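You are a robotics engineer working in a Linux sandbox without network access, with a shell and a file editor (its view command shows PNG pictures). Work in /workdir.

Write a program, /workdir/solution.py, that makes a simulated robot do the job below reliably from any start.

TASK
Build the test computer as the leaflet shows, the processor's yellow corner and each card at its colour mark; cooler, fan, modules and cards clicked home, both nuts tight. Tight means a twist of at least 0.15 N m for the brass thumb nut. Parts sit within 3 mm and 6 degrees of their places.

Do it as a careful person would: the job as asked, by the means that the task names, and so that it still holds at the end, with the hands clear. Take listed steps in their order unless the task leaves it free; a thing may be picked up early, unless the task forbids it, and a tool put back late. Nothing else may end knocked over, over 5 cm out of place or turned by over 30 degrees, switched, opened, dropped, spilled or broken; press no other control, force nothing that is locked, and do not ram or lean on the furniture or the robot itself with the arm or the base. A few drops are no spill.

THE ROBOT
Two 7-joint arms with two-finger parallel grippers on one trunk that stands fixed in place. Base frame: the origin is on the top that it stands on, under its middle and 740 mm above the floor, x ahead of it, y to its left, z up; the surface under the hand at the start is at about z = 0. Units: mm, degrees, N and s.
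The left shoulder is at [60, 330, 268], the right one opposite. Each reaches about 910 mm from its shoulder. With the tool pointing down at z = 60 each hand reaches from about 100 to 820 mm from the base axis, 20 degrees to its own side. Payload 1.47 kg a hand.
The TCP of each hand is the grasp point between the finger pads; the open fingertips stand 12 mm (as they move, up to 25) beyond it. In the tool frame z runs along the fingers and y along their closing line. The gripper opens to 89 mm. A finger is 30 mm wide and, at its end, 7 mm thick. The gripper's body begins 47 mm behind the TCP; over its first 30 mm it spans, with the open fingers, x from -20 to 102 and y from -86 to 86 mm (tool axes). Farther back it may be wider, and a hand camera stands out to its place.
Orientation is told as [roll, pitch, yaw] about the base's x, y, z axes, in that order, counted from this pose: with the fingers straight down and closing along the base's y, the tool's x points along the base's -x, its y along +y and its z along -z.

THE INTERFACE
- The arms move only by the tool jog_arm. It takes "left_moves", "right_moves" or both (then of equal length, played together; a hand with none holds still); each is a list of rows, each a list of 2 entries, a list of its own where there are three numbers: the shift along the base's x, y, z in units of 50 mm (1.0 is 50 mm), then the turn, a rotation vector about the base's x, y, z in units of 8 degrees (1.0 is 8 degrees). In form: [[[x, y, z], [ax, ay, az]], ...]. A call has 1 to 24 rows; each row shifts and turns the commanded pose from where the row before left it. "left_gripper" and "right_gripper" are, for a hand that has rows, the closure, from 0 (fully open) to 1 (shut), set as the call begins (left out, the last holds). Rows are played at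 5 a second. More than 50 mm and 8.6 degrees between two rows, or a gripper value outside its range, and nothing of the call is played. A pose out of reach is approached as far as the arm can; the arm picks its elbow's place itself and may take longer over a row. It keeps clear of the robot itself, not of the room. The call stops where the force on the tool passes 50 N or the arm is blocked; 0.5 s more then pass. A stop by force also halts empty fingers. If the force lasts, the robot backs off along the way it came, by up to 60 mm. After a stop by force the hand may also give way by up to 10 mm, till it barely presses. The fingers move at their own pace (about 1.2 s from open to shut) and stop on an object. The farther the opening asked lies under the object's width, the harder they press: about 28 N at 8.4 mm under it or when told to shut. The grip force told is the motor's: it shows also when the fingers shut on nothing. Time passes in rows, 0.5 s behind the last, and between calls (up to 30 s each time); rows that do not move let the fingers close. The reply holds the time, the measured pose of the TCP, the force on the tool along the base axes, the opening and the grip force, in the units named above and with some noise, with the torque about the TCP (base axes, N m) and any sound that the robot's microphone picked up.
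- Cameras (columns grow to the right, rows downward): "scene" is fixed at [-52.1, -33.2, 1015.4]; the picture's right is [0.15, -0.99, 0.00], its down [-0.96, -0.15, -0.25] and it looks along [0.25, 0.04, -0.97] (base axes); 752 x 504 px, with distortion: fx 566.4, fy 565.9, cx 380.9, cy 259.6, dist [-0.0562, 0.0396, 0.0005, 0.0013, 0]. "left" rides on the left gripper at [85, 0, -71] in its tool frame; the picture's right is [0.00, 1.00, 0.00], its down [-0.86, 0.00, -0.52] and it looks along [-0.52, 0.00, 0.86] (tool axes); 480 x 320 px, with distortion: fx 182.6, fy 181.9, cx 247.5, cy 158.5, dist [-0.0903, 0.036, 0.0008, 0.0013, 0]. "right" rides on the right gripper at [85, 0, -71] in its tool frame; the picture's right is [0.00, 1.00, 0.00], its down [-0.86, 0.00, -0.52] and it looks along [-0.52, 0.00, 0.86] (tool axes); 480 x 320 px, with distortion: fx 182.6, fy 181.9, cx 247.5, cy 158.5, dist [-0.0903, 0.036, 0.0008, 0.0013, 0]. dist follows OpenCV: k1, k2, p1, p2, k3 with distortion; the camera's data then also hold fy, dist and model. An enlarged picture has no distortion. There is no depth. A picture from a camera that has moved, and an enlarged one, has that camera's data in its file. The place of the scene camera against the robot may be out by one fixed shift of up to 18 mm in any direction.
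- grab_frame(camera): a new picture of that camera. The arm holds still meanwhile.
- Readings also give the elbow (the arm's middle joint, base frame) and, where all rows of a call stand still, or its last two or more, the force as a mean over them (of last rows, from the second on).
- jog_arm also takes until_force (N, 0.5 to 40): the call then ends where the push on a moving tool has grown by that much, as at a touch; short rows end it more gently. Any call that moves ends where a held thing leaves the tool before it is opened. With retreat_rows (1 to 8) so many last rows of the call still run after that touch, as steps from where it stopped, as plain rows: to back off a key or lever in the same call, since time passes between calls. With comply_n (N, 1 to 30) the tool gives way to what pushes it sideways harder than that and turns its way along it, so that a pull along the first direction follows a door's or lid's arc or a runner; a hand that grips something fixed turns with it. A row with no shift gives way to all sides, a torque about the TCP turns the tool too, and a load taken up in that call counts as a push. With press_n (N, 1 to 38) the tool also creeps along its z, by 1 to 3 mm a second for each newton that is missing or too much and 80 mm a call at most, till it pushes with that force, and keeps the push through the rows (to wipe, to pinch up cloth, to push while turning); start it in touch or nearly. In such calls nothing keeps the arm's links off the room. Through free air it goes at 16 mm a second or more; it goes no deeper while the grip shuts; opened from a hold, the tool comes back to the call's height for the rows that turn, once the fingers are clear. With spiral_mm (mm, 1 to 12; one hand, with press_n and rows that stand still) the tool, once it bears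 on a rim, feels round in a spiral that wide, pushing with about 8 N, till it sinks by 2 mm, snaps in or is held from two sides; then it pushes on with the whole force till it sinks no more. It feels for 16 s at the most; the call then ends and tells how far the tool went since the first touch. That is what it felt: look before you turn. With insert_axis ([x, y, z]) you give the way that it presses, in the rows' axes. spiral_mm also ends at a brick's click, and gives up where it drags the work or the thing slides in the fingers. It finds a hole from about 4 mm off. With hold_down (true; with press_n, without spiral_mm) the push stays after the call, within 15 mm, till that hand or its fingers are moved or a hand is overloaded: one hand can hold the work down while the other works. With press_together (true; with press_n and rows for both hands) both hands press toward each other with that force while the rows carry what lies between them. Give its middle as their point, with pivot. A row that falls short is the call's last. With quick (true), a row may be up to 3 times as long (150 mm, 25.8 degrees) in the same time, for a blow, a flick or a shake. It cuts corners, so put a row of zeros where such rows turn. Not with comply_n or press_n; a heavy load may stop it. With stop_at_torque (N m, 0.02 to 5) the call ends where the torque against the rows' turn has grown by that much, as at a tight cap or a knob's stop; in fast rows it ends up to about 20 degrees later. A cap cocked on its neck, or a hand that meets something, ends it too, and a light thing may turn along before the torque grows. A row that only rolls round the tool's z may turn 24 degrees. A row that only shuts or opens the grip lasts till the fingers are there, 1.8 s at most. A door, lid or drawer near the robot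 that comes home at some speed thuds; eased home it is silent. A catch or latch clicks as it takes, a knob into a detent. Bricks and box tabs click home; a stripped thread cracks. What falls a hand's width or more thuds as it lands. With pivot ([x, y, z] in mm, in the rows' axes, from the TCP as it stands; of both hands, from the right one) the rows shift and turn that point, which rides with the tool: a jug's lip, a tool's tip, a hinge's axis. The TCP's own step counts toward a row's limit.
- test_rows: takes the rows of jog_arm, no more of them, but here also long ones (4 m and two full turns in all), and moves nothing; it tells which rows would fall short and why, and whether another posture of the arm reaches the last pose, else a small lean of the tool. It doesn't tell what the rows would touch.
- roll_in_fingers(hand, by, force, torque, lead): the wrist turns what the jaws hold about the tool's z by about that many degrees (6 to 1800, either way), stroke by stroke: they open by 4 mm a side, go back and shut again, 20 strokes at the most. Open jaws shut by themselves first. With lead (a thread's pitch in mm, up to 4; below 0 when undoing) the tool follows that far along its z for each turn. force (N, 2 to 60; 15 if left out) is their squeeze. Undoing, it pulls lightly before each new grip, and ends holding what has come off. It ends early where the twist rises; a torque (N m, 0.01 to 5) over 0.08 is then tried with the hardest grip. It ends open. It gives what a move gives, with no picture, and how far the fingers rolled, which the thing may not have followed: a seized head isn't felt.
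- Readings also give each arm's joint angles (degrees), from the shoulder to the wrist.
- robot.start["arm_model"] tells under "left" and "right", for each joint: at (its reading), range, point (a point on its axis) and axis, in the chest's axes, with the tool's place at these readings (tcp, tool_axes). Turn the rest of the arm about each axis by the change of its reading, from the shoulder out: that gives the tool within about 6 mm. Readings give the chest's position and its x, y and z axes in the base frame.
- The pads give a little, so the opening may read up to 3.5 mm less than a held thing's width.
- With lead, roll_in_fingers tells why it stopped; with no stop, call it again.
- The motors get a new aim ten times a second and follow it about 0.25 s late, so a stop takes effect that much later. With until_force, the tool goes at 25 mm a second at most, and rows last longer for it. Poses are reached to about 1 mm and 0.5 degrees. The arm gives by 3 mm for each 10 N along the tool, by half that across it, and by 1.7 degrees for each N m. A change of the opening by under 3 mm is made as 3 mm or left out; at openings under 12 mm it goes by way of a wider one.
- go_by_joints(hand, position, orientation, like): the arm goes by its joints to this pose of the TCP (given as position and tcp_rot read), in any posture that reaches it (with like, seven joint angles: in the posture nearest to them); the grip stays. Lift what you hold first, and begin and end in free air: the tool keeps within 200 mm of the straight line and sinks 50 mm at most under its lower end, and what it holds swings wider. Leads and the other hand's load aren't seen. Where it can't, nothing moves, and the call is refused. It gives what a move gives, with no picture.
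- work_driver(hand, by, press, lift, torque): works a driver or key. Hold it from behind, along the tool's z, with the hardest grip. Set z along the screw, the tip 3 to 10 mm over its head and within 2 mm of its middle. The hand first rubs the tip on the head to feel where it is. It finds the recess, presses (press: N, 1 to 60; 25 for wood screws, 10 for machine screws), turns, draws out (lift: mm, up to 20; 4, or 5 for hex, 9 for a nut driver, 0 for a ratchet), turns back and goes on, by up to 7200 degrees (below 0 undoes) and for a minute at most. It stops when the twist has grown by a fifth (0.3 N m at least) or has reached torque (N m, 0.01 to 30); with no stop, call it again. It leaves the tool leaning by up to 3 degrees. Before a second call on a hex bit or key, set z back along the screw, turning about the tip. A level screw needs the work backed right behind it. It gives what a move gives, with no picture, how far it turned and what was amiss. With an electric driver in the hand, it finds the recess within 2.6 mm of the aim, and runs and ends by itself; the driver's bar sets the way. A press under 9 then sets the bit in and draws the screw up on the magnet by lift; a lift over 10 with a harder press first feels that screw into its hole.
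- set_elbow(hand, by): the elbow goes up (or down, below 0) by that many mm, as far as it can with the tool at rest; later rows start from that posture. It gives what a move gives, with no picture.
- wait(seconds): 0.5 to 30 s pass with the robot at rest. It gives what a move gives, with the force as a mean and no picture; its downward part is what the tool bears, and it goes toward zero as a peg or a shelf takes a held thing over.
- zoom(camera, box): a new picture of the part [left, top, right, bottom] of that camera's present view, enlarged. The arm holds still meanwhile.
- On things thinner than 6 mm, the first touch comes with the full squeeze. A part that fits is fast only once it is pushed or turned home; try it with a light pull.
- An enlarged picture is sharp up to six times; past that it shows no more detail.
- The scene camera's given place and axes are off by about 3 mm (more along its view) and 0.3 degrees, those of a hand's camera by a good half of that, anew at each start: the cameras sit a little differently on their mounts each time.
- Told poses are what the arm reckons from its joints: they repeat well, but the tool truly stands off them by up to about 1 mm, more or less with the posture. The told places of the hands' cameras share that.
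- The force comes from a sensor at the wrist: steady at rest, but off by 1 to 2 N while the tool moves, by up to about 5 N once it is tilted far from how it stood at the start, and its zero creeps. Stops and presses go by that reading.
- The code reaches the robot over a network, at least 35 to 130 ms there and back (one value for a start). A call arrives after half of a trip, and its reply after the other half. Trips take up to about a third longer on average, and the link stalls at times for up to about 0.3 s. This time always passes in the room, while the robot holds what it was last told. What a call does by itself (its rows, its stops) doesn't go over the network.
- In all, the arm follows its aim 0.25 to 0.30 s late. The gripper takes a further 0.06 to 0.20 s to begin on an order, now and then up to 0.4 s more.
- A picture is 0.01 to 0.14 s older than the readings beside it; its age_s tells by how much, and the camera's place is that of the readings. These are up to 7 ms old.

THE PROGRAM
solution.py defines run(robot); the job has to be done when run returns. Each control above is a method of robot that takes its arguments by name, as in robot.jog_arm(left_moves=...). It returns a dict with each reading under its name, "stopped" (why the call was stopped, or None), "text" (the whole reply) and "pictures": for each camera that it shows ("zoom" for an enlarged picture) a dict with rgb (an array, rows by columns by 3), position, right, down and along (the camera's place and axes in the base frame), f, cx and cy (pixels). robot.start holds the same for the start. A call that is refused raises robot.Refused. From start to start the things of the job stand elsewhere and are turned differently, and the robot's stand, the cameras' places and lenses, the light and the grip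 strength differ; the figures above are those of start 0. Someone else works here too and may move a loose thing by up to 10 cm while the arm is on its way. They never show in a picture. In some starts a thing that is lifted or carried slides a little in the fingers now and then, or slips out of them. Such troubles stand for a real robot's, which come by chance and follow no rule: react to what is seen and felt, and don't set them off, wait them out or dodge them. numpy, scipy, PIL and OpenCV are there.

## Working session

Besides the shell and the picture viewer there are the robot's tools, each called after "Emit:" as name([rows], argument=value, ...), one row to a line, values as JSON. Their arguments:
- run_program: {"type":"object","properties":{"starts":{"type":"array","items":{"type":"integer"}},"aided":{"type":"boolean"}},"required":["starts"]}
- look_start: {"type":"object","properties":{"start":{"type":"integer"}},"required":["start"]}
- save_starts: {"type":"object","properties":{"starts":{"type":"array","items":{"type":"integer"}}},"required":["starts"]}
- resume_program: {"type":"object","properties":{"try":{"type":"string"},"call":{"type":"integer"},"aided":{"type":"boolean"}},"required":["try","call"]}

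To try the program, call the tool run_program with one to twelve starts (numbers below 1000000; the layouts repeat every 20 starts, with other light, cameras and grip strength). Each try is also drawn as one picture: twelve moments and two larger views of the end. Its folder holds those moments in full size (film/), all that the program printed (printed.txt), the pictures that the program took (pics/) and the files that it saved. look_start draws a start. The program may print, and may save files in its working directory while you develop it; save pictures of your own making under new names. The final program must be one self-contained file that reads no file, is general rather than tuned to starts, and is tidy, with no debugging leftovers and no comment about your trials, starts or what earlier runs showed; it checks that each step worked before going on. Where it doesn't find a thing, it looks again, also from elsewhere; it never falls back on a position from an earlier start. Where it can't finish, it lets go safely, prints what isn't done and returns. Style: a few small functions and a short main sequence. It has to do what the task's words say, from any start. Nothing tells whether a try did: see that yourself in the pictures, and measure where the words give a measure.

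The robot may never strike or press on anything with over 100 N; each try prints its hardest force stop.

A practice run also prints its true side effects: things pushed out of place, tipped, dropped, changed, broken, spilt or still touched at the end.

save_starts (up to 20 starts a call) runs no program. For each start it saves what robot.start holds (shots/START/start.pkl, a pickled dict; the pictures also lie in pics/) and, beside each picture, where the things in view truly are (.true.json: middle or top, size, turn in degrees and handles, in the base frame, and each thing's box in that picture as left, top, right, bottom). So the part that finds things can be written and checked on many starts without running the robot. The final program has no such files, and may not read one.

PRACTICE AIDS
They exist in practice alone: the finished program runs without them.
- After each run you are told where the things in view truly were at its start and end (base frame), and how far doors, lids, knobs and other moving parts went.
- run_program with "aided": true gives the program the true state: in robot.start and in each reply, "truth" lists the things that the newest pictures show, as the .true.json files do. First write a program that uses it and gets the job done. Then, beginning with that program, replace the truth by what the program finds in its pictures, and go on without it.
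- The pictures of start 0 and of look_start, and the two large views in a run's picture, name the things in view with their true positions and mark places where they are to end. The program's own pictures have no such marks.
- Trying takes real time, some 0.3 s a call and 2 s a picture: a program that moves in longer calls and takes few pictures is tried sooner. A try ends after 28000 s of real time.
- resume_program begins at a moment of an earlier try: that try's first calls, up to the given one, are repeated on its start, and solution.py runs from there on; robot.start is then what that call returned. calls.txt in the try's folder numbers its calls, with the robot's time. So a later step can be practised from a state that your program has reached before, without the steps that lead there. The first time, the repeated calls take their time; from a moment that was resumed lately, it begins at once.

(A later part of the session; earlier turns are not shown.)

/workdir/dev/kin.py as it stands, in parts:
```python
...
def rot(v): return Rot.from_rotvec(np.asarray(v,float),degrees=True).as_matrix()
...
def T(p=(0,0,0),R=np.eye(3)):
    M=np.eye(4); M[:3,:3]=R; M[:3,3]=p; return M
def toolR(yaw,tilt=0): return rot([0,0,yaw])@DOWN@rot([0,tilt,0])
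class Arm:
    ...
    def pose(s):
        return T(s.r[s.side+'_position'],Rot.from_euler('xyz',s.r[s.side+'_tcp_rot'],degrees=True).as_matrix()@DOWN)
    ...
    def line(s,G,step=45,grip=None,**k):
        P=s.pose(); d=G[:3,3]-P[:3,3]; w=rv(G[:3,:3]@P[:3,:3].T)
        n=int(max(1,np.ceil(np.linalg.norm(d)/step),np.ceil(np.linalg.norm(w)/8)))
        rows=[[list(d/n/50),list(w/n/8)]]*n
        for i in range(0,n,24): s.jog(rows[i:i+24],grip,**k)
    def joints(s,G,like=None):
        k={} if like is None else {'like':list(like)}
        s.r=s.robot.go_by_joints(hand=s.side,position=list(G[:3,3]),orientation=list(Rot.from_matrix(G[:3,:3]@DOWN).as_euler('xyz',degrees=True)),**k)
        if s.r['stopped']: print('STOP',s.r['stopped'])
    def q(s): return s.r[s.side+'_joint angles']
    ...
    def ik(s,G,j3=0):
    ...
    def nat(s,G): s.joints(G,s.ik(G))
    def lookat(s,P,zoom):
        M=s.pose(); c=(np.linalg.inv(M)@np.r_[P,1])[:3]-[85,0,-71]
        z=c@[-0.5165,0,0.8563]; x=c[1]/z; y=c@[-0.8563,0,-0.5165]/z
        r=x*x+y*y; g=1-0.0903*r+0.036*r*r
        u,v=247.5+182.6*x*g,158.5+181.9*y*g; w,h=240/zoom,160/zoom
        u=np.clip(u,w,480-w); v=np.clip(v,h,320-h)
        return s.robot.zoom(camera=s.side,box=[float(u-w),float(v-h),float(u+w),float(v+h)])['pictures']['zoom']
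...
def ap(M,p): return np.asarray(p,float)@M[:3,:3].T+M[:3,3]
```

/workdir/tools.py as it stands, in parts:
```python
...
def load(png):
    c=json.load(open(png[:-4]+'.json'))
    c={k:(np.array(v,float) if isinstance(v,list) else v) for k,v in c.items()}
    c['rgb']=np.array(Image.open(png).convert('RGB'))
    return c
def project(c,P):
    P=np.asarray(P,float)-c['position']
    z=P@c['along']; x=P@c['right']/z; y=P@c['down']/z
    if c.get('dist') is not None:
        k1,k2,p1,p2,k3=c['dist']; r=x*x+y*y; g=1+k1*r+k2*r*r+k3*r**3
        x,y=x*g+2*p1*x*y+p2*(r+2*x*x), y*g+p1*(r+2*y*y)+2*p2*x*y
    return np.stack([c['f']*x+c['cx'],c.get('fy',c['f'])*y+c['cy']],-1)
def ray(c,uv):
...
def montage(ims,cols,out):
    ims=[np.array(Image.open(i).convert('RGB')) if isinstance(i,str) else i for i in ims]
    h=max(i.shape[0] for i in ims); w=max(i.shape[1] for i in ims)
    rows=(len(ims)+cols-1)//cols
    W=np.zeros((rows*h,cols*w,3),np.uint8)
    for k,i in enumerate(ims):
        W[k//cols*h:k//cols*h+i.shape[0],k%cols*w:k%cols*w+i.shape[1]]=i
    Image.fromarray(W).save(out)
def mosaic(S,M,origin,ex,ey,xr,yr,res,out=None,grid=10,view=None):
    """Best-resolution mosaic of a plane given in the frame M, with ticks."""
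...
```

View /workdir/v/a.png

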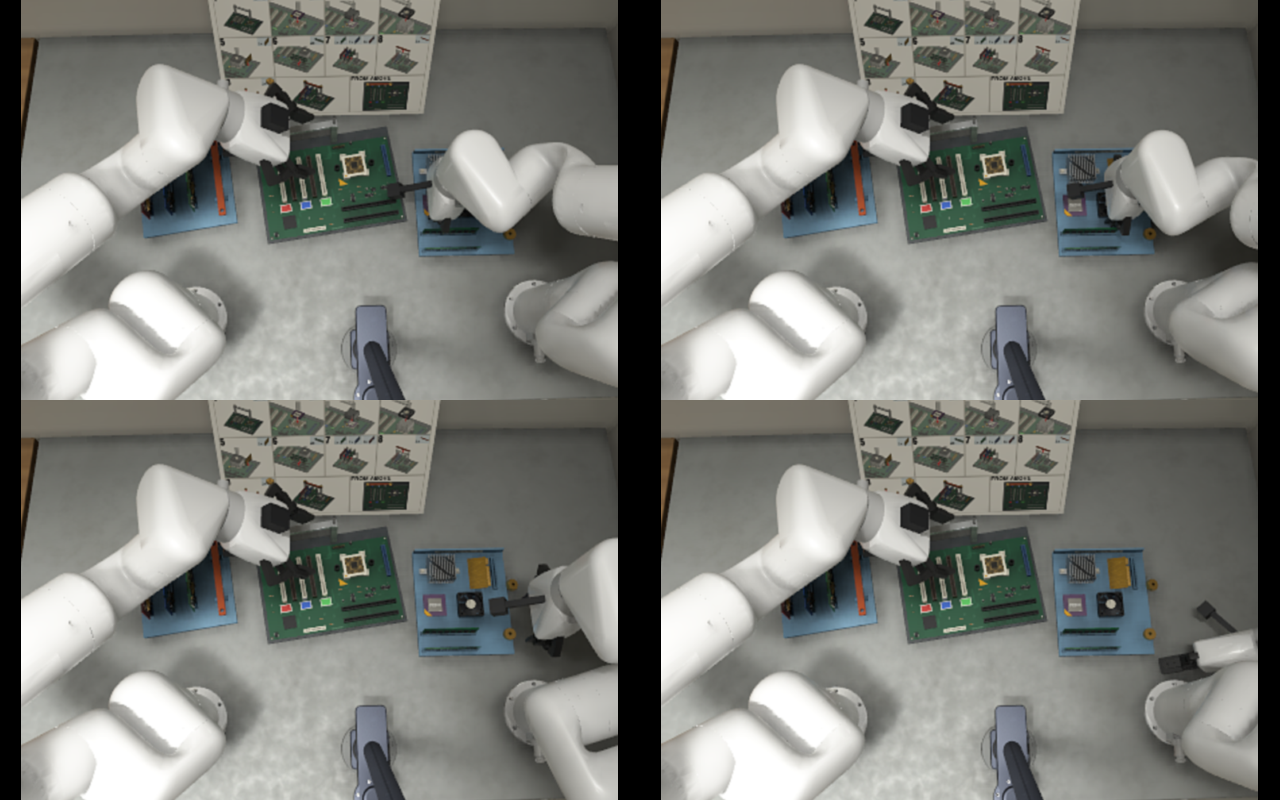

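View /workdir/v/b.png

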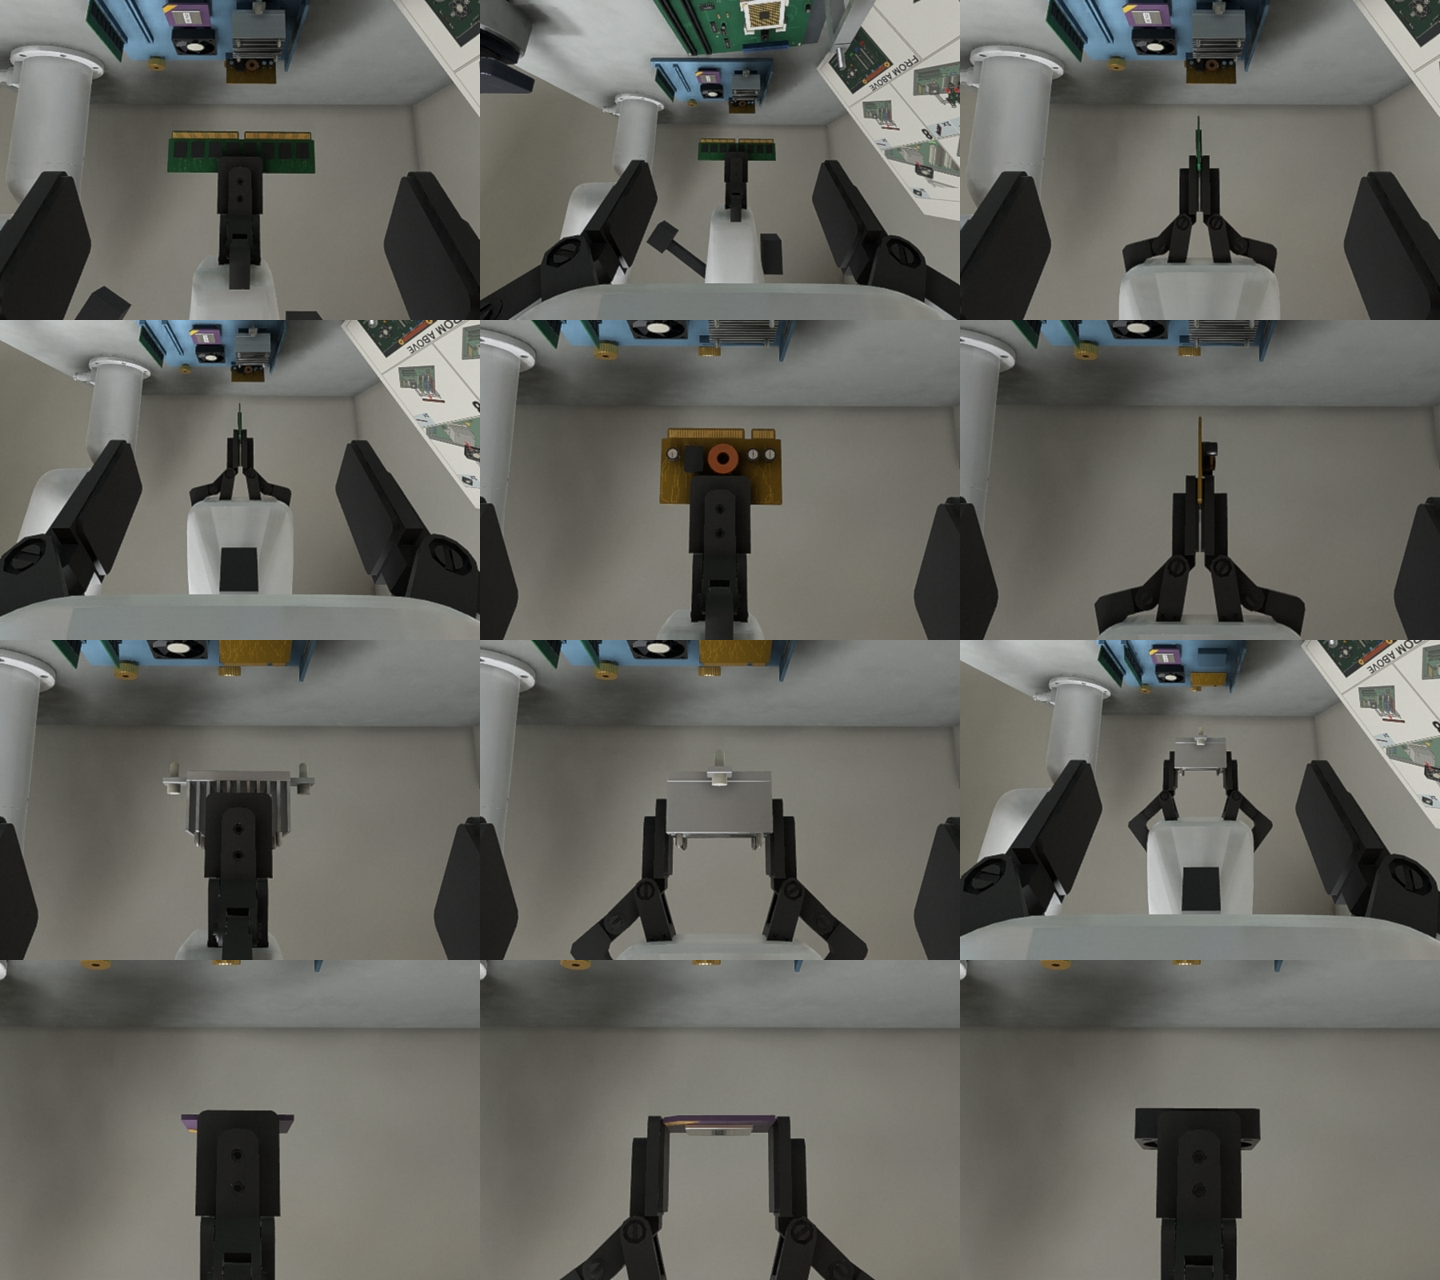

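```bash
cd /workdir; cp dev/kin.py solution.py; cat >> solution.py <<'EOF'
import pickle
def run(robot):
    R=Arm(robot,'right'); L=Arm(robot,'left')
    L.nat(T([330,330,250],toolR(-90)))
    def log(t): print(t,np.round(R.pose()[:3,3]).tolist(),np.round(R.q()).astype(int).tolist(),np.round(R.r['right_elbow']).astype(int).tolist())
    out=[]
    for j3 in (0,30,-30):
        G=T([330,-290,200],toolR(200)); R.joints(G,R.ik(G,j3)); log('j3=%d'%j3); print('   ik',R.ik(G,j3).round().tolist())
        for p in ([280,-290,200],[240,-290,200],[215,-290,200],[215,-290,140],[215,-290,80],[215,-290,200],[330,-290,200]):
            R.line(T(p,toolR(200))); log(' ')
            if R.r['stopped']: break
        R.line(T([330,-290,200],toolR(200)))
    G=T([330,-290,200],toolR(200)); R.nat(G); log('nat')
    for by in (-30,60):
        R.r=robot.set_elbow(hand='right',by=by); log('elbow %d'%by)
    R.nat(G)
    for p in ([140,-220,50],[140,-190,50],[170,-280,40],[170,-320,25],[200,-330,25]):
        for yaw in (130,200,270):
            d=(np.array(p)-R.pose()[:3,3])/50
            print(p,yaw,robot.test_rows(right_moves=[[[d[0],d[1],0],[0,0,(yaw-200)/8]],[[0,0,d[2]],[0,0,0]]])['text'][:200])
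    print(' '*1500)
EOF
```

```text
(no output)
```

Emit:
run_program(starts=[14])

```text
start 14: the program ran to its end; ended at 35 s after 37 calls; force stops 0; side effects: pressed on wallx- with the arm or base; picture: runs/007_start14/film.png
truly, at the start (base frame, mm): test computer chassis middle [330.0, 65.0, 59.0], turned -81.0 degrees; processor middle [275.0, -145.0, 22.0], turned -90.0 degrees; clamp bar middle [342.0, 291.0, 23.0], turned 9.0 degrees; processor cooler middle [347.0, -160.0, 35.0], turned -90.0 degrees; cooler fan middle [275.0, -217.0, 20.0], turned -90.0 degrees; regulator module middle [343.0, -270.0, 33.0], turned -90.0 degrees; memory module middle [220.0, -170.0, 28.0], turned -90.0 degrees; memory module middle [188.0, -170.0, 28.0], turned -90.0 degrees; video card middle [322.0, 426.0, 52.0], turned -81.0 degrees; sound card middle [329.0, 382.0, 52.0], turned -81.0 degrees; modem card middle [336.0, 337.0, 52.0], turned -81.0 degrees; brass thumb nut middle [318.0, -309.0, 9.0], turned -171.0 degrees; brass thumb nut middle [213.0, -290.0, 18.0], turned -18.0 degrees; chip holder middle [285.0, -205.0, 14.0], turned -90.0 degrees; computer leaflet middle [580.0, 70.0, 133.0], turned -90.0 degrees; card holder middle [335.0, 360.0, 14.0], turned -81.0 degrees
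truly, at the end (base frame, mm): test computer chassis middle [330.0, 65.0, 59.0], turned -81.0 degrees; processor middle [275.0, -145.0, 22.0], turned -90.0 degrees; clamp bar middle [342.0, 291.0, 23.0], turned 9.0 degrees; processor cooler middle [347.0, -160.0, 35.0], turned -90.0 degrees; cooler fan middle [275.0, -217.0, 20.0], turned -90.0 degrees; regulator module middle [343.0, -270.0, 33.0], turned -90.0 degrees; memory module middle [220.0, -170.0, 28.0], turned -90.0 degrees; memory module middle [188.0, -170.0, 28.0], turned -90.0 degrees; video card middle [322.0, 426.0, 52.0], turned -81.0 degrees; sound card middle [329.0, 382.0, 52.0], turned -81.0 degrees; modem card middle [336.0, 337.0, 52.0], turned -81.0 degrees; brass thumb nut middle [318.0, -309.0, 9.0], turned -171.0 degrees; brass thumb nut middle [213.0, -290.0, 18.0], turned -18.0 degrees; chip holder middle [285.0, -205.0, 14.0], turned -90.0 degrees; card holder middle [335.0, 360.0, 14.0], turned -81.0 degrees; computer leaflet middle [580.0, 70.0, 133.0], turned -90.0 degrees
00 right hand would fall short: row 1, 2 (row 1: the arm would meet the robot's body; short by 15.0 mm and 0.0 degrees; no clear posture reaches the last pose from here; it does with the tool turned by [
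[170, -320, 25] 270 right hand would fall short: row 1, 2 (row 1: the arm would meet the robot's body; short by 34.0 mm and 15.0 degrees; no clear posture reaches the last pose from here)
[200, -330, 25] 130 right hand would fall short: row 2 (row 2: joint 2, 4 at its end (1 is at the shoulder); short by 75.0 mm and 0.0 degrees; another posture of the arm reaches the last pose)
[200, -330, 25] 200 right hand would fall short: row 2 (row 2: joint 2, 4 at its end (1 is at the shoulder); short by 75.0 mm and 0.0 degrees; another posture of the arm reaches the last pose)
[200, -330, 25] 270 right hand would fall short: row 1, 2 (row 1: the arm would meet the robot's body; short by 18.0 mm and 9.0 degrees; no clear posture reaches the last pose from here; it does with the tool turned by [
```

```bash
cd /workdir; cat runs/007_start14/printed.txt | cut -c1-220
```

```text
j3=0 [330.0, -290.0, 200.0] [9, -39, 0, 155, 0, 64, -11] [-82, -352, 528]
   ik [8.0, -39.0, 0.0, 155.0, 0.0, 64.0, -12.0]
  [280.0, -290.0, 200.0] [10, -53, 1, 162, 0, 70, -10] [-139, -363, 487]
  [240.0, -290.0, 201.0] [10, -65, 2, 166, 2, 79, -9] [-179, -373, 440]
  [215.0, -290.0, 199.0] [11, -73, 2, 169, 2, 84, -8] [-200, -380, 403]
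  [215.0, -290.0, 141.0] [12, -74, 3, 178, 3, 75, -8] [-201, -382, 401]
STOP stopped in row 2 (right hand): the arm was blocked (forearm on something outside); the commanded pose is now the measured one
  [215.0, -297.0, 120.0] [26, -74, -18, 181, -18, 74, 7] [-174, -461, 397]
j3=30 [330.0, -290.0, 200.0] [-26, -45, 30, 154, 22, 68, -32] [-87, -230, 507]
   ik [-26.0, -45.0, 30.0, 154.0, 22.0, 68.0, -32.0]
  [280.0, -290.0, 200.0] [-20, -58, 26, 161, 22, 76, -32] [-143, -230, 462]
  [240.0, -290.0, 199.0] [-17, -71, 23, 166, 22, 84, -32] [-183, -233, 411]
  [215.0, -290.0, 200.0] [-15, -78, 21, 168, 21, 90, -30] [-202, -240, 376]
  [215.0, -290.0, 141.0] [-11, -79, 27, 177, 27, 82, -30] [-208, -254, 372]
STOP stopped in row 2 (right hand): the arm was blocked (forearm on something outside); the commanded pose is now the measured one
  [213.0, -294.0, 119.0] [27, -74, -19, 181, -19, 74, 8] [-172, -468, 394]
j3=-30 [330.0, -290.0, 200.0] [40, -44, -28, 154, -21, 68, 7] [-56, -459, 510]
   ik [42.0, -45.0, -30.0, 154.0, -22.0, 68.0, 9.0]
STOP stopped in row 2 (right hand): the arm was blocked (forearm on something outside); the commanded pose is now the measured one
  [287.0, -291.0, 199.0] [34, -54, -20, 161, -18, 72, 7] [-104, -460, 480]
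nat [330.0, -290.0, 200.0] [8, -39, 0, 156, 0, 64, -12] [-84, -351, 528]
elbow -30 [330.0, -291.0, 200.0] [44, -46, -31, 154, -24, 69, 10] [-51, -475, 503]
elbow 60 [330.0, -291.0, 200.0] [32, -42, -21, 155, -16, 66, 3] [-66, -432, 518]
[140, -220, 50] 130 right hand would fall short: row 1, 2 (row 1: the arm would meet the robot's body; short by 38.0 mm and 13.0 degrees; no clear posture reaches the last pose from here; it does with the tool turned by 
[140, -220, 50] 200 right hand would fall short: row 2 (row 2: joint 2, 4 at its end (1 is at the shoulder); short by 54.0 mm and 0.0 degrees; another posture of the arm reaches the last pose)
[140, -220, 50] 270 right hand would fall short: row 2 (row 2: joint 2, 4 at its end (1 is at the shoulder); short by 54.0 mm and 0.0 degrees; another posture of the arm reaches the last pose)
[140, -190, 50] 130 right hand would fall short: row 2 (row 2: joint 2, 4 at its end (1 is at the shoulder); short by 11.0 mm and 0.0 degrees; another posture of the arm reaches the last pose)
[140, -190, 50] 200 right hand would fall short: row 2 (row 2: joint 2, 4 at its end (1 is at the shoulder); short by 11.0 mm and 0.0 degrees; another posture of the arm reaches the last pose)
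[140, -190, 50] 270 right hand would fall short: row 2 (row 2: joint 2, 4 at its end (1 is at the shoulder); short by 11.0 mm and 0.0 degrees; another posture of the arm reaches the last pose)
[170, -280, 40] 130 right hand would fall short: row 1, 2 (row 1: the arm would meet the robot's body; short by 22.0 mm and 10.0 degrees; no clear posture reaches the last pose from here)
[170, -280, 40] 200 right hand would fall short: row 2 (row 2: the arm would meet the robot's body; short by 159.0 mm and 0.0 degrees; no clear posture reaches the last pose from here; it does with the tool turned by [-1
[170, -280, 40] 270 right hand would fall short: row 1, 2 (row 1: the arm would meet the robot's body; short by 18.0 mm and 8.0 degrees; no clear posture reaches the last pose from here)
[170, -320, 25] 130 right hand would fall short: row 1, 2 (row 1: the arm would meet the robot's body; short by 16.0 mm and 7.0 degrees; no clear posture reaches the last pose from here)
[170, -320, 25] 200 right hand would fall short: row 1, 2 (row 1: the arm would meet the robot's body; short by 15.0 mm and 0.0 degrees; no clear posture reaches the last pose from here; it does with the tool turned by [
[170, -320, 25] 270 right hand would fall short: row 1, 2 (row 1: the arm would meet the robot's body; short by 34.0 mm and 15.0 degrees; no clear posture reaches the last pose from here)
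[200, -330, 25] 130 right hand would fall short: row 2 (row 2: joint 2, 4 at its end (1 is at the shoulder); short by 75.0 mm and 0.0 degrees; another posture of the arm reaches the last pose)
[200, -330, 25] 200 right hand would fall short: row 2 (row 2: joint 2, 4 at its end (1 is at the shoulder); short by 75.0 mm and 0.0 degrees; another posture of the arm reaches the last pose)
[200, -330, 25] 270 right hand would fall short: row 1, 2 (row 1: the arm would meet the robot's body; short by 18.0 mm and 9.0 degrees; no clear posture reaches the last pose from here; it does with the tool turned by [
                                                                                                                                                                                                                            
```

```bash
cd /workdir; cat > dev/armviz.py <<'EOF'
import sys; sys.path[:0]=['/workdir','/workdir/dev']
from tools import *; from kin import *
np.set_printoptions(precision=2,suppress=True,linewidth=170)
def links(m,q):
    M=np.eye(4); out=[]
    for a,p,d in zip(m['axis'],m['point'],np.asarray(q)-m['at']):
        a=np.array(a); p=np.array(p)+[0,0,268]; R=rot(a*d/np.linalg.norm(a)); M=M@T(p-R@p,R); out.append(M)
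    return out
def chain(k,a,b,r,n=3): return [(k,np.array(a)+(np.array(b)-np.array(a))*t,r) for t in np.linspace(0,1,n)]
if __name__=='__main__':
    for side in ('left','right'):
        m=pickle.load(open('shots/0/start.pkl','rb'))['arm_model'][side]
        for q in ([0]*7,):
            L=links(m,q)
            for k in range(7): print(side,k,ap(L[k],np.array(m['point'][k])+[0,0,268]),L[k][:3,:3]@m['axis'][k])
            print((L[6]@T(np.array(m['tcp'])+[0,0,268],np.array(m['tool_axes']).T))[:3].tolist())
EOF
python3 dev/armviz.py | cut -c1-260
```

```text
left 0 [ 60. 330. 268.] [ 0.  0. -1.]
left 1 [ 60. 330. 268.] [0. 1. 0.]
left 2 [ 59.98 329.95 561.04] [ 0. -0. -1.]
left 3 [112.42 330.   560.99] [-0.  1. -0.]
left 4 [ 34.87 330.01 903.48] [-0. -0. -1.]
left 5 [ 34.87 330.01 903.48] [ 0.  1. -0.]
left 6 [ -41.16  330.02 1000.46] [ 0. -0. -1.]
[[-1.0000001236147356, -3.4291006883302184e-05, -3.993295372259776e-05, -41.11904255073887], [3.4286486011977974e-05, -1.0000000729999583, 0.00011312537382818897, 330.0332111654787], [-3.993683582051283e-05, 0.00011324400846426053, 1.000000037804004, 1150.2558
right 0 [  60. -330.  268.] [0. 0. 1.]
right 1 [  60. -330.  268.] [0. 1. 0.]
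right 2 [  60.02 -330.01  561.07] [-0.  0.  1.]
right 3 [ 112.47 -330.05  561.01] [-0.  1. -0.]
right 4 [  34.96 -329.99  903.53] [0. 0. 1.]
right 5 [  34.96 -329.99  903.53] [0. 1. 0.]
right 6 [ -41.05 -329.98 1000.55] [ 0. -0.  1.]
[[-1.0000009779944041, -2.108269100199488e-05, 0.00011644108975890138, -41.024354025857576], [2.1358923265818027e-05, -1.0000000242484814, -3.239795529568702e-05, -329.91531371484143], [0.00011642178005179982, -3.253546889164944e-05, 1.0000009926954299, 1150.3
```

```bash
cd /workdir; cat > dev/armviz2.py <<'EOF'
from armviz import *
SP=chain(0,(0,0,40),(0,0,200),52)+chain(0,(0,-5,268),(0,20,268),55,2)+chain(1,(0,80,268),(0,70,370),55,2)+chain(1,(0,30,410),(0,0,470),52,2)\
 +chain(2,(10,0,510),(52,0,561),52,2)+chain(3,(52,-70,561),(-5,-55,640),55,2)+chain(3,(-25,-10,680),(-25,0,740),48,2)+chain(4,(-25,20,810),(-25,55,900),42,2)\
 +chain(5,(-25,0,903),(-101,0,903),46,2)+chain(5,(-101,0,950),(-101,0,1000),44,2)
COL=[(255,0,0),(0,160,0),(0,0,255),(255,0,255),(0,200,200),(255,140,0)]
def draw(c,m,side,q,im,sc=1):
    L=links(m,q); Z=links(m,[0]*7); b=np.array([60,330 if side=='left' else -330,0])
    for k,p,r in SP:
        P=ap(L[k]@np.linalg.inv(Z[k]),p+b); d=P-c['position']; n=np.linalg.norm(d); d/=n
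        u=np.cross(d,[0,1,0.3]); u/=np.linalg.norm(u); v=np.cross(d,u); t=np.linspace(0,6.3,40)[:,None]
        cc=dict(c); cc['dist']=None
        if d@c['along']<0.5: continue
        cv2.polylines(im,[(project(c,P+r*(u*np.cos(t)+v*np.sin(t)))*sc).astype(np.int32)],True,COL[k],1)
if __name__=='__main__':
    ims=[]
    for s in (12,6,15,18):
        d=pickle.load(open(f'shots/{s}/start.pkl','rb')); c=load(f'shots/{s}/pics/000_scene.png'); im=c['rgb'].copy()
        for side in ('left','right'): draw(c,d['arm_model'][side],side,d[side+'_joint angles'],im)
        ims.append(im)
    montage(ims,2,'v/a.png')
EOF
python3 dev/armviz2.py
```

```text
(no output)
```

View /workdir/v/a.png

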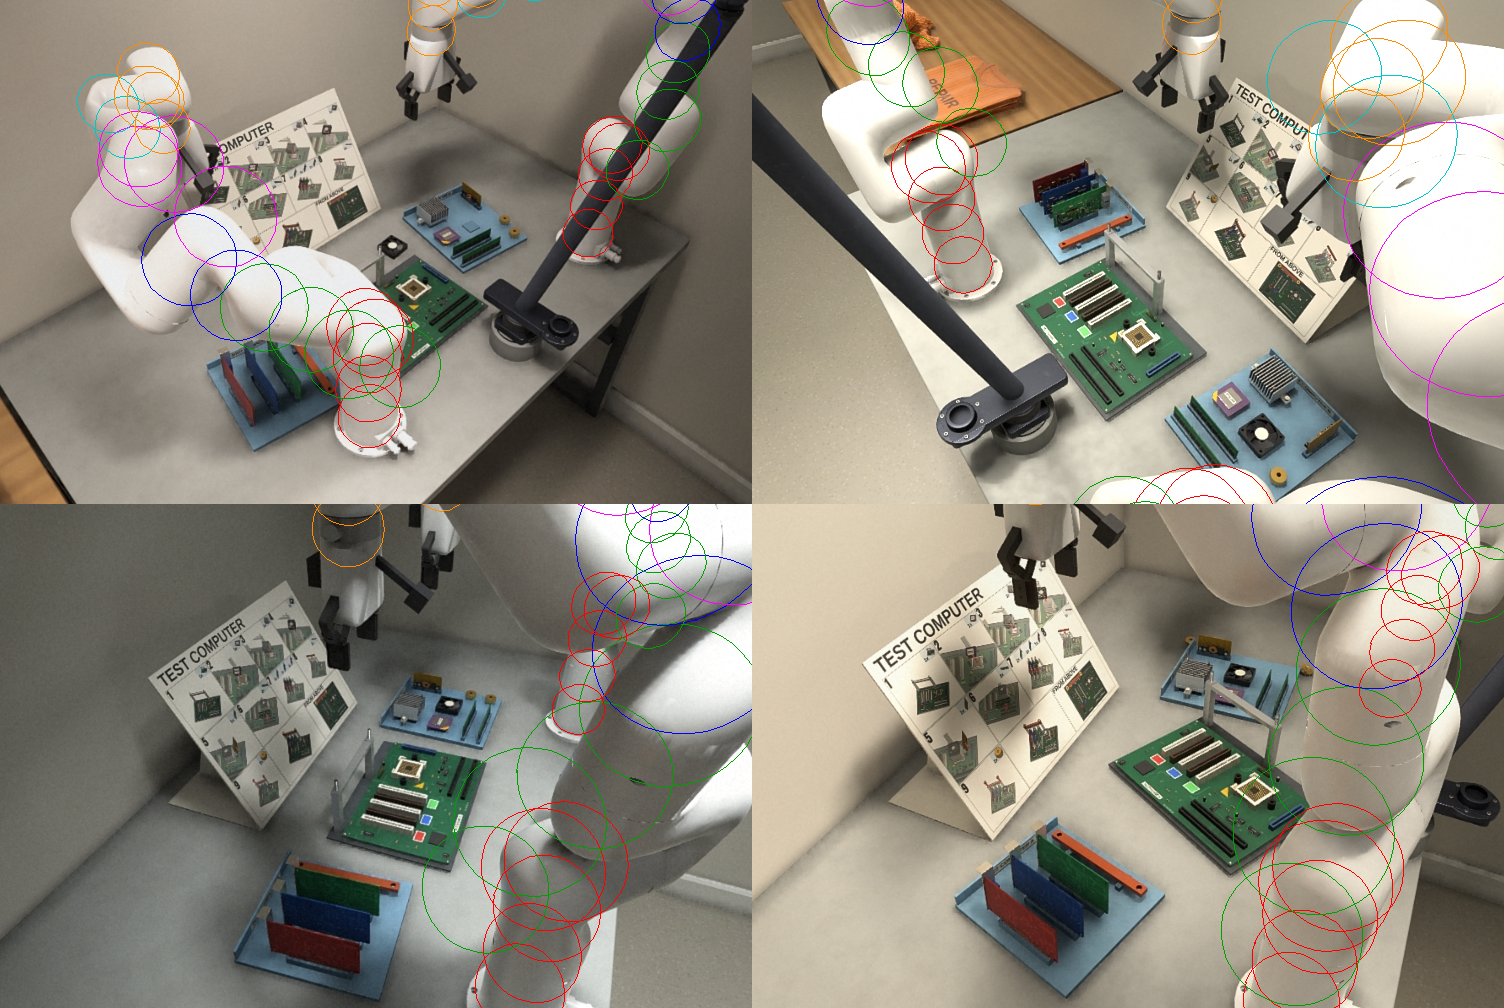

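```bash
cd /workdir; cp dev/kin.py solution.py; cat >> solution.py <<'EOF'
import pickle
def run(robot):
    R=Arm(robot,'right'); L=Arm(robot,'left'); out=[]
    def shot(A,zoomP=None,z=1.2):
        A.r=robot.wait(seconds=0.5)
        c=A.lookat(zoomP,z); c['q']={s:A.r[s+'_joint angles'] for s in('left','right')}; out.append(c)
    R.nat(T([400,-330,250],toolR(-90)))
    L.nat(T([330,260,330],toolR(-90))); L.line(T([330,220,380],toolR(-90,-60)))
    shot(L,[200,-330,400],1.4)
    L.line(T([330,220,380],toolR(-140,-45))); shot(L,[0,0,150],1.6)
    L.line(T([330,220,380],toolR(-90,-60)))
    R.nat(T([300,-80,250],toolR(-90))); shot(L,[100,-250,400],1.25)
    R.nat(T([400,-330,250],toolR(-90)))
    L.line(T([330,330,300],toolR(-90))); L.nat(T([400,330,250],toolR(90)))
    R.nat(T([330,-260,330],toolR(90))); R.line(T([330,-220,380],toolR(90,-60)))
    shot(R,[200,330,400],1.4)
    L.nat(T([300,80,250],toolR(90))); shot(R,[100,250,400],1.25)
    L.nat(T([400,330,250],toolR(90)))
    R.line(T([330,-260,300],toolR(90)));R.line(T([250,-120,250],toolR(180,-20))); shot(R,[0,0,100],1.6)
    pickle.dump((out,robot.start['arm_model']),open('arms.pkl','wb'))
EOF
```

```text
(no output)
```

Emit:
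run_program(starts=[14])

```text
start 14: the program ran to its end; ended at 48 s after 27 calls; force stops 0; side effects: none; picture: runs/008_start14/film.png
truly, at the start (base frame, mm): test computer chassis middle [330.0, 65.0, 59.0], turned -81.0 degrees; processor middle [275.0, -145.0, 22.0], turned -90.0 degrees; clamp bar middle [342.0, 291.0, 23.0], turned 9.0 degrees; processor cooler middle [347.0, -160.0, 35.0], turned -90.0 degrees; cooler fan middle [275.0, -217.0, 20.0], turned -90.0 degrees; regulator module middle [343.0, -270.0, 33.0], turned -90.0 degrees; memory module middle [220.0, -170.0, 28.0], turned -90.0 degrees; memory module middle [188.0, -170.0, 28.0], turned -90.0 degrees; video card middle [322.0, 426.0, 52.0], turned -81.0 degrees; sound card middle [329.0, 382.0, 52.0], turned -81.0 degrees; modem card middle [336.0, 337.0, 52.0], turned -81.0 degrees; brass thumb nut middle [318.0, -309.0, 9.0], turned -171.0 degrees; brass thumb nut middle [213.0, -290.0, 18.0], turned -18.0 degrees; chip holder middle [285.0, -205.0, 14.0], turned -90.0 degrees; computer leaflet middle [580.0, 70.0, 133.0], turned -90.0 degrees; card holder middle [335.0, 360.0, 14.0], turned -81.0 degrees
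truly, at the end (base frame, mm): test computer chassis middle [330.0, 65.0, 59.0], turned -81.0 degrees; processor middle [275.0, -145.0, 22.0], turned -90.0 degrees; clamp bar middle [342.0, 291.0, 23.0], turned 9.0 degrees; processor cooler middle [347.0, -160.0, 35.0], turned -90.0 degrees; cooler fan middle [275.0, -217.0, 20.0], turned -90.0 degrees; regulator module middle [343.0, -270.0, 33.0], turned -90.0 degrees; memory module middle [220.0, -170.0, 28.0], turned -90.0 degrees; memory module middle [188.0, -170.0, 28.0], turned -90.0 degrees; video card middle [322.0, 426.0, 52.0], turned -81.0 degrees; sound card middle [329.0, 382.0, 52.0], turned -81.0 degrees; modem card middle [336.0, 337.0, 52.0], turned -81.0 degrees; brass thumb nut middle [318.0, -309.0, 9.0], turned -171.0 degrees; brass thumb nut middle [213.0, -290.0, 18.0], turned -18.0 degrees; card holder middle [335.0, 360.0, 14.0], turned -81.0 degrees; chip holder middle [285.0, -205.0, 14.0], turned -90.0 degrees; computer leaflet middle [580.0, 70.0, 133.0], turned -90.0 degrees
```

```bash
cd /workdir; cat > dev/armviz3.py <<'EOF'
from armviz2 import *
import armviz2
S,m=pickle.load(open('runs/008_start14/arms.pkl','rb')); ims=[]
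base=list(SP)
for c in S:
    im=cv2.resize(c['rgb'],None,fx=1.1,fy=1.1)
    for side in ('left','right'):
        if side==('left' if c['position'][1]>0 else 'right'): continue
        armviz2.SP[:]=[(k,p*[1,-1 if side=='left' else 1,1],r) for k,p,r in base]
        draw(c,m[side],side,c['q'][side],im,1.1)
    ims.append(im)
montage(ims,3,'v/a.png')
EOF
python3 dev/armviz3.py
```

```text
(no output)
```

View /workdir/v/a.png

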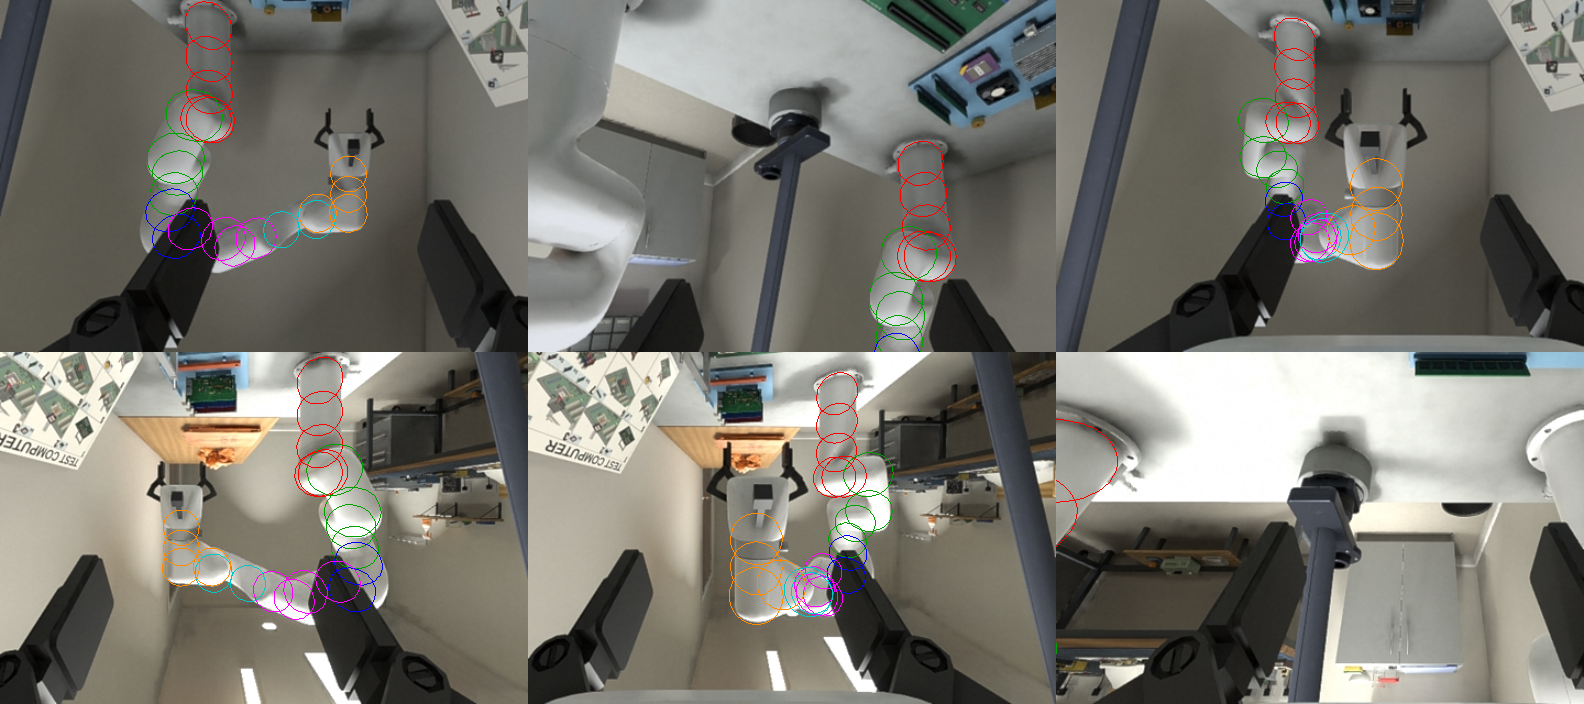

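```bash
cd /workdir; cat > dev/armviz4.py <<'EOF'
from armviz2 import *
S,m=pickle.load(open('runs/008_start14/arms.pkl','rb'))
def onz(c,uv,z):
    d=ray(c,np.array(uv,float)); return c['position']+d*(z-c['position'][2])/d[2]
def tri(a,ua,b,ub):
    A=0;B=0
    for c,u in((a,ua),(b,ub)):
        d=ray(c,np.array(u,float)); N=np.eye(3)-np.outer(d,d); A=A+N; B=B+N@c['position']
    return np.linalg.solve(A,B)
print('wall',onz(S[0],[300/1.1,52/1.1],0),onz(S[0],[424/1.1,47/1.1],0))
p=lambda x,y,ox,oy:[(x-ox)/1.1,(y-oy)/1.1]
print('plate front corners',tri(S[1],p(811,124,528,0),S[5],p(1292,487,1056,352)),tri(S[1],p(829,137,528,0),S[5],p(1343,489,1056,352)))
print('pole foot',tri(S[1],p(793,156,528,0),S[5],p(1320,530,1056,352)))
for c,u in((S[1],p(767,350,528,0)),(S[5],p(1304,700,1056,352))):
    d=ray(c,np.array(u)); print('pole',c['position']+d*(0-c['position'][1])/d[1],c['position']+d*(10-c['position'][0])/d[0])
Z=links(m['right'],[0]*7)
for tag,q in (('hit',[26,-74,-18,181,-18,74,7]),('hit',[27,-74,-19,181,-19,74,8]),('hit',[34,-54,-20,161,-18,72,7]),('hit s3',[56.4,-41.7,-57.8,121.7,-34.7,85.1,-170.4]),('free',[44,-46,-31,154,-24,69,10]),('free',[40,-44,-28,154,-21,68,7])):
    L=links(m['right'],q)
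    print(tag,[round(ap(L[3]@np.linalg.inv(Z[3]),np.array(p)+[60,-330,0])[1]-r) for p,r in(((52,-70,561),55),((-15,-70,575),55),((-25,-60,640),55),((52,-95,561),45),((-20,-95,561),45))])
for s in range(20):
    d=pickle.load(open(f'shots/{s}/start.pkl','rb')); L=links(m['right'],d['right_joint angles'])
    print(s,min(round(ap(L[3]@np.linalg.inv(Z[3]),np.array(p)+[60,-330,0])[1]-r) for p,r in(((52,-70,561),55),((-15,-70,575),55))),end='; ')
EOF
python3 dev/armviz4.py; python3 -c "
from tools import *
S=pickle.load(open('runs/006_start14/parts.pkl','rb'))
ims=[]
for c in S:
    if c['tag']=='card': ims.append(mosaic([c],c['tools']['left'],[0,0,0],[1,0,0],[0,0,-1],(-85,85),(-90,10),0.22))
ims+=[c['rgb'] for c in S if c['tag'] in ('memown','regown','cardown')]
montage(ims[:2],2,'v/a.png'); a=np.array(Image.open('v/a.png')); b=np.hstack(ims[2:]); w=max(a.shape[1],b.shape[1])
Image.fromarray(np.vstack([np.pad(i,((0,0),(0,w-i.shape[1]),(0,0))) for i in (a,b)])).save('v/a.png')
"
```

```text
wall [ 260.41 -603.83    0.  ] [ 673.41 -559.85    0.  ]
plate front corners [74.48 21.48 88.98] [ 59.44 -32.18  83.02]
pole foot [  1.89   4.04 107.91]
pole [-69.45   0.   448.75] [ 10.    47.97 436.15]
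pole [-50.13   0.   277.14] [ 10.   -17.68 278.63]
hit [-580, -584, -549, -592, -603]
hit [-584, -589, -553, -596, -608]
hit [-579, -581, -545, -591, -600]
hit s3 [-612, -646, -632, -623, -662]
free [-590, -595, -558, -601, -614]
free [-576, -580, -545, -588, -599]
0 -595; 1 -517; 2 -560; 3 -596; 4 -616; 5 -566; 6 -553; 7 -520; 8 -636; 9 -265; 10 -644; 11 -345; 12 -513; 13 -534; 14 -569; 15 -644; 16 -611; 17 -632; 18 -625; 19 -631; 
```

View /workdir/v/a.png

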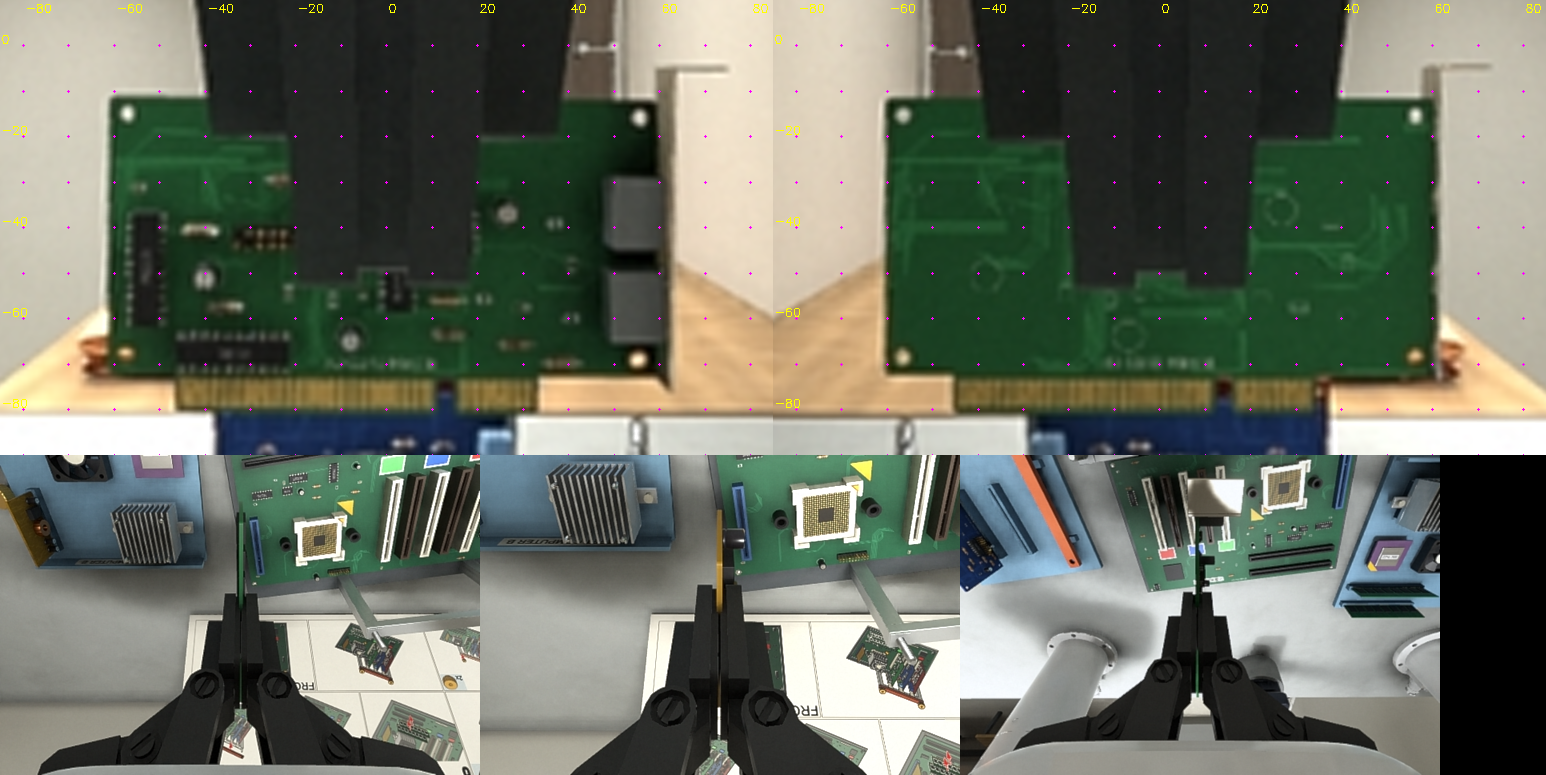

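```bash
cd /workdir
python3 -c "
from tools import *
S=pickle.load(open('runs/006_start14/parts.pkl','rb'))
H=[c for c in S if c['tag']=='hand']
montage([mosaic([H[0]],H[0]['tools']['right'],[0,0,0],[1,0,0],[0,0,-1],(-60,120),(-60,130),0.4),mosaic([H[1]],H[1]['tools']['right'],[0,0,0],[0,1,0],[0,0,-1],(-90,90),(-60,130),0.4),mosaic([H[2]],H[2]['tools']['right'],[0,0,0],[0,1,0],[0,0,-1],(-90,90),(-60,130),0.4)],3,'v/a.png')
import sys; sys.path[:0]=['dev']
from kin import *
for s in range(20):
    t={t['name']:t for t in json.load(open(f'shots/{s}/pics/000_scene.true.json'))['things']}
    def cor(n):
        a=t[n]; return ap(T(a['centre'],rot([0,0,a['yaw']])),np.array([[i,j,0] for i in(-.5,.5) for j in (-.5,.5)])*a['size'])
    l=cor('computer leaflet')
    print(s,int(l[:,0].min()),[int(l[:,0].min()-cor(n)[:,0].max()) for n in ('test computer chassis','chip holder','card holder') if n in t],end='; ')
"
```

```text
0 423 [48, 78, 35]; 1 458 [87, 63, 85]; 2 525 [48, 80, 48]; 3 506 [66, 45, 24]; 4 523 [134, 83, 51]; 5 475 [73, 80, 56]; 6 464 [151, 65, 37]; 7 458 [115, 48, 100]; 8 417 [111, 64]; 9 495 [146, 38, 15]; 10 509 [46, 57, 16]; 11 503 [43, 58, 67]; 12 465 [164, 58, 111]; 13 456 [37, 63, 27]; 14 483 [27, 88, 34]; 15 514 [98, 70, 74]; 16 518 [15, 73, 77]; 17 466 [74, 71, 112]; 18 512 [74, 66, 20]; 19 501 [31, 40, 70]; 
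```

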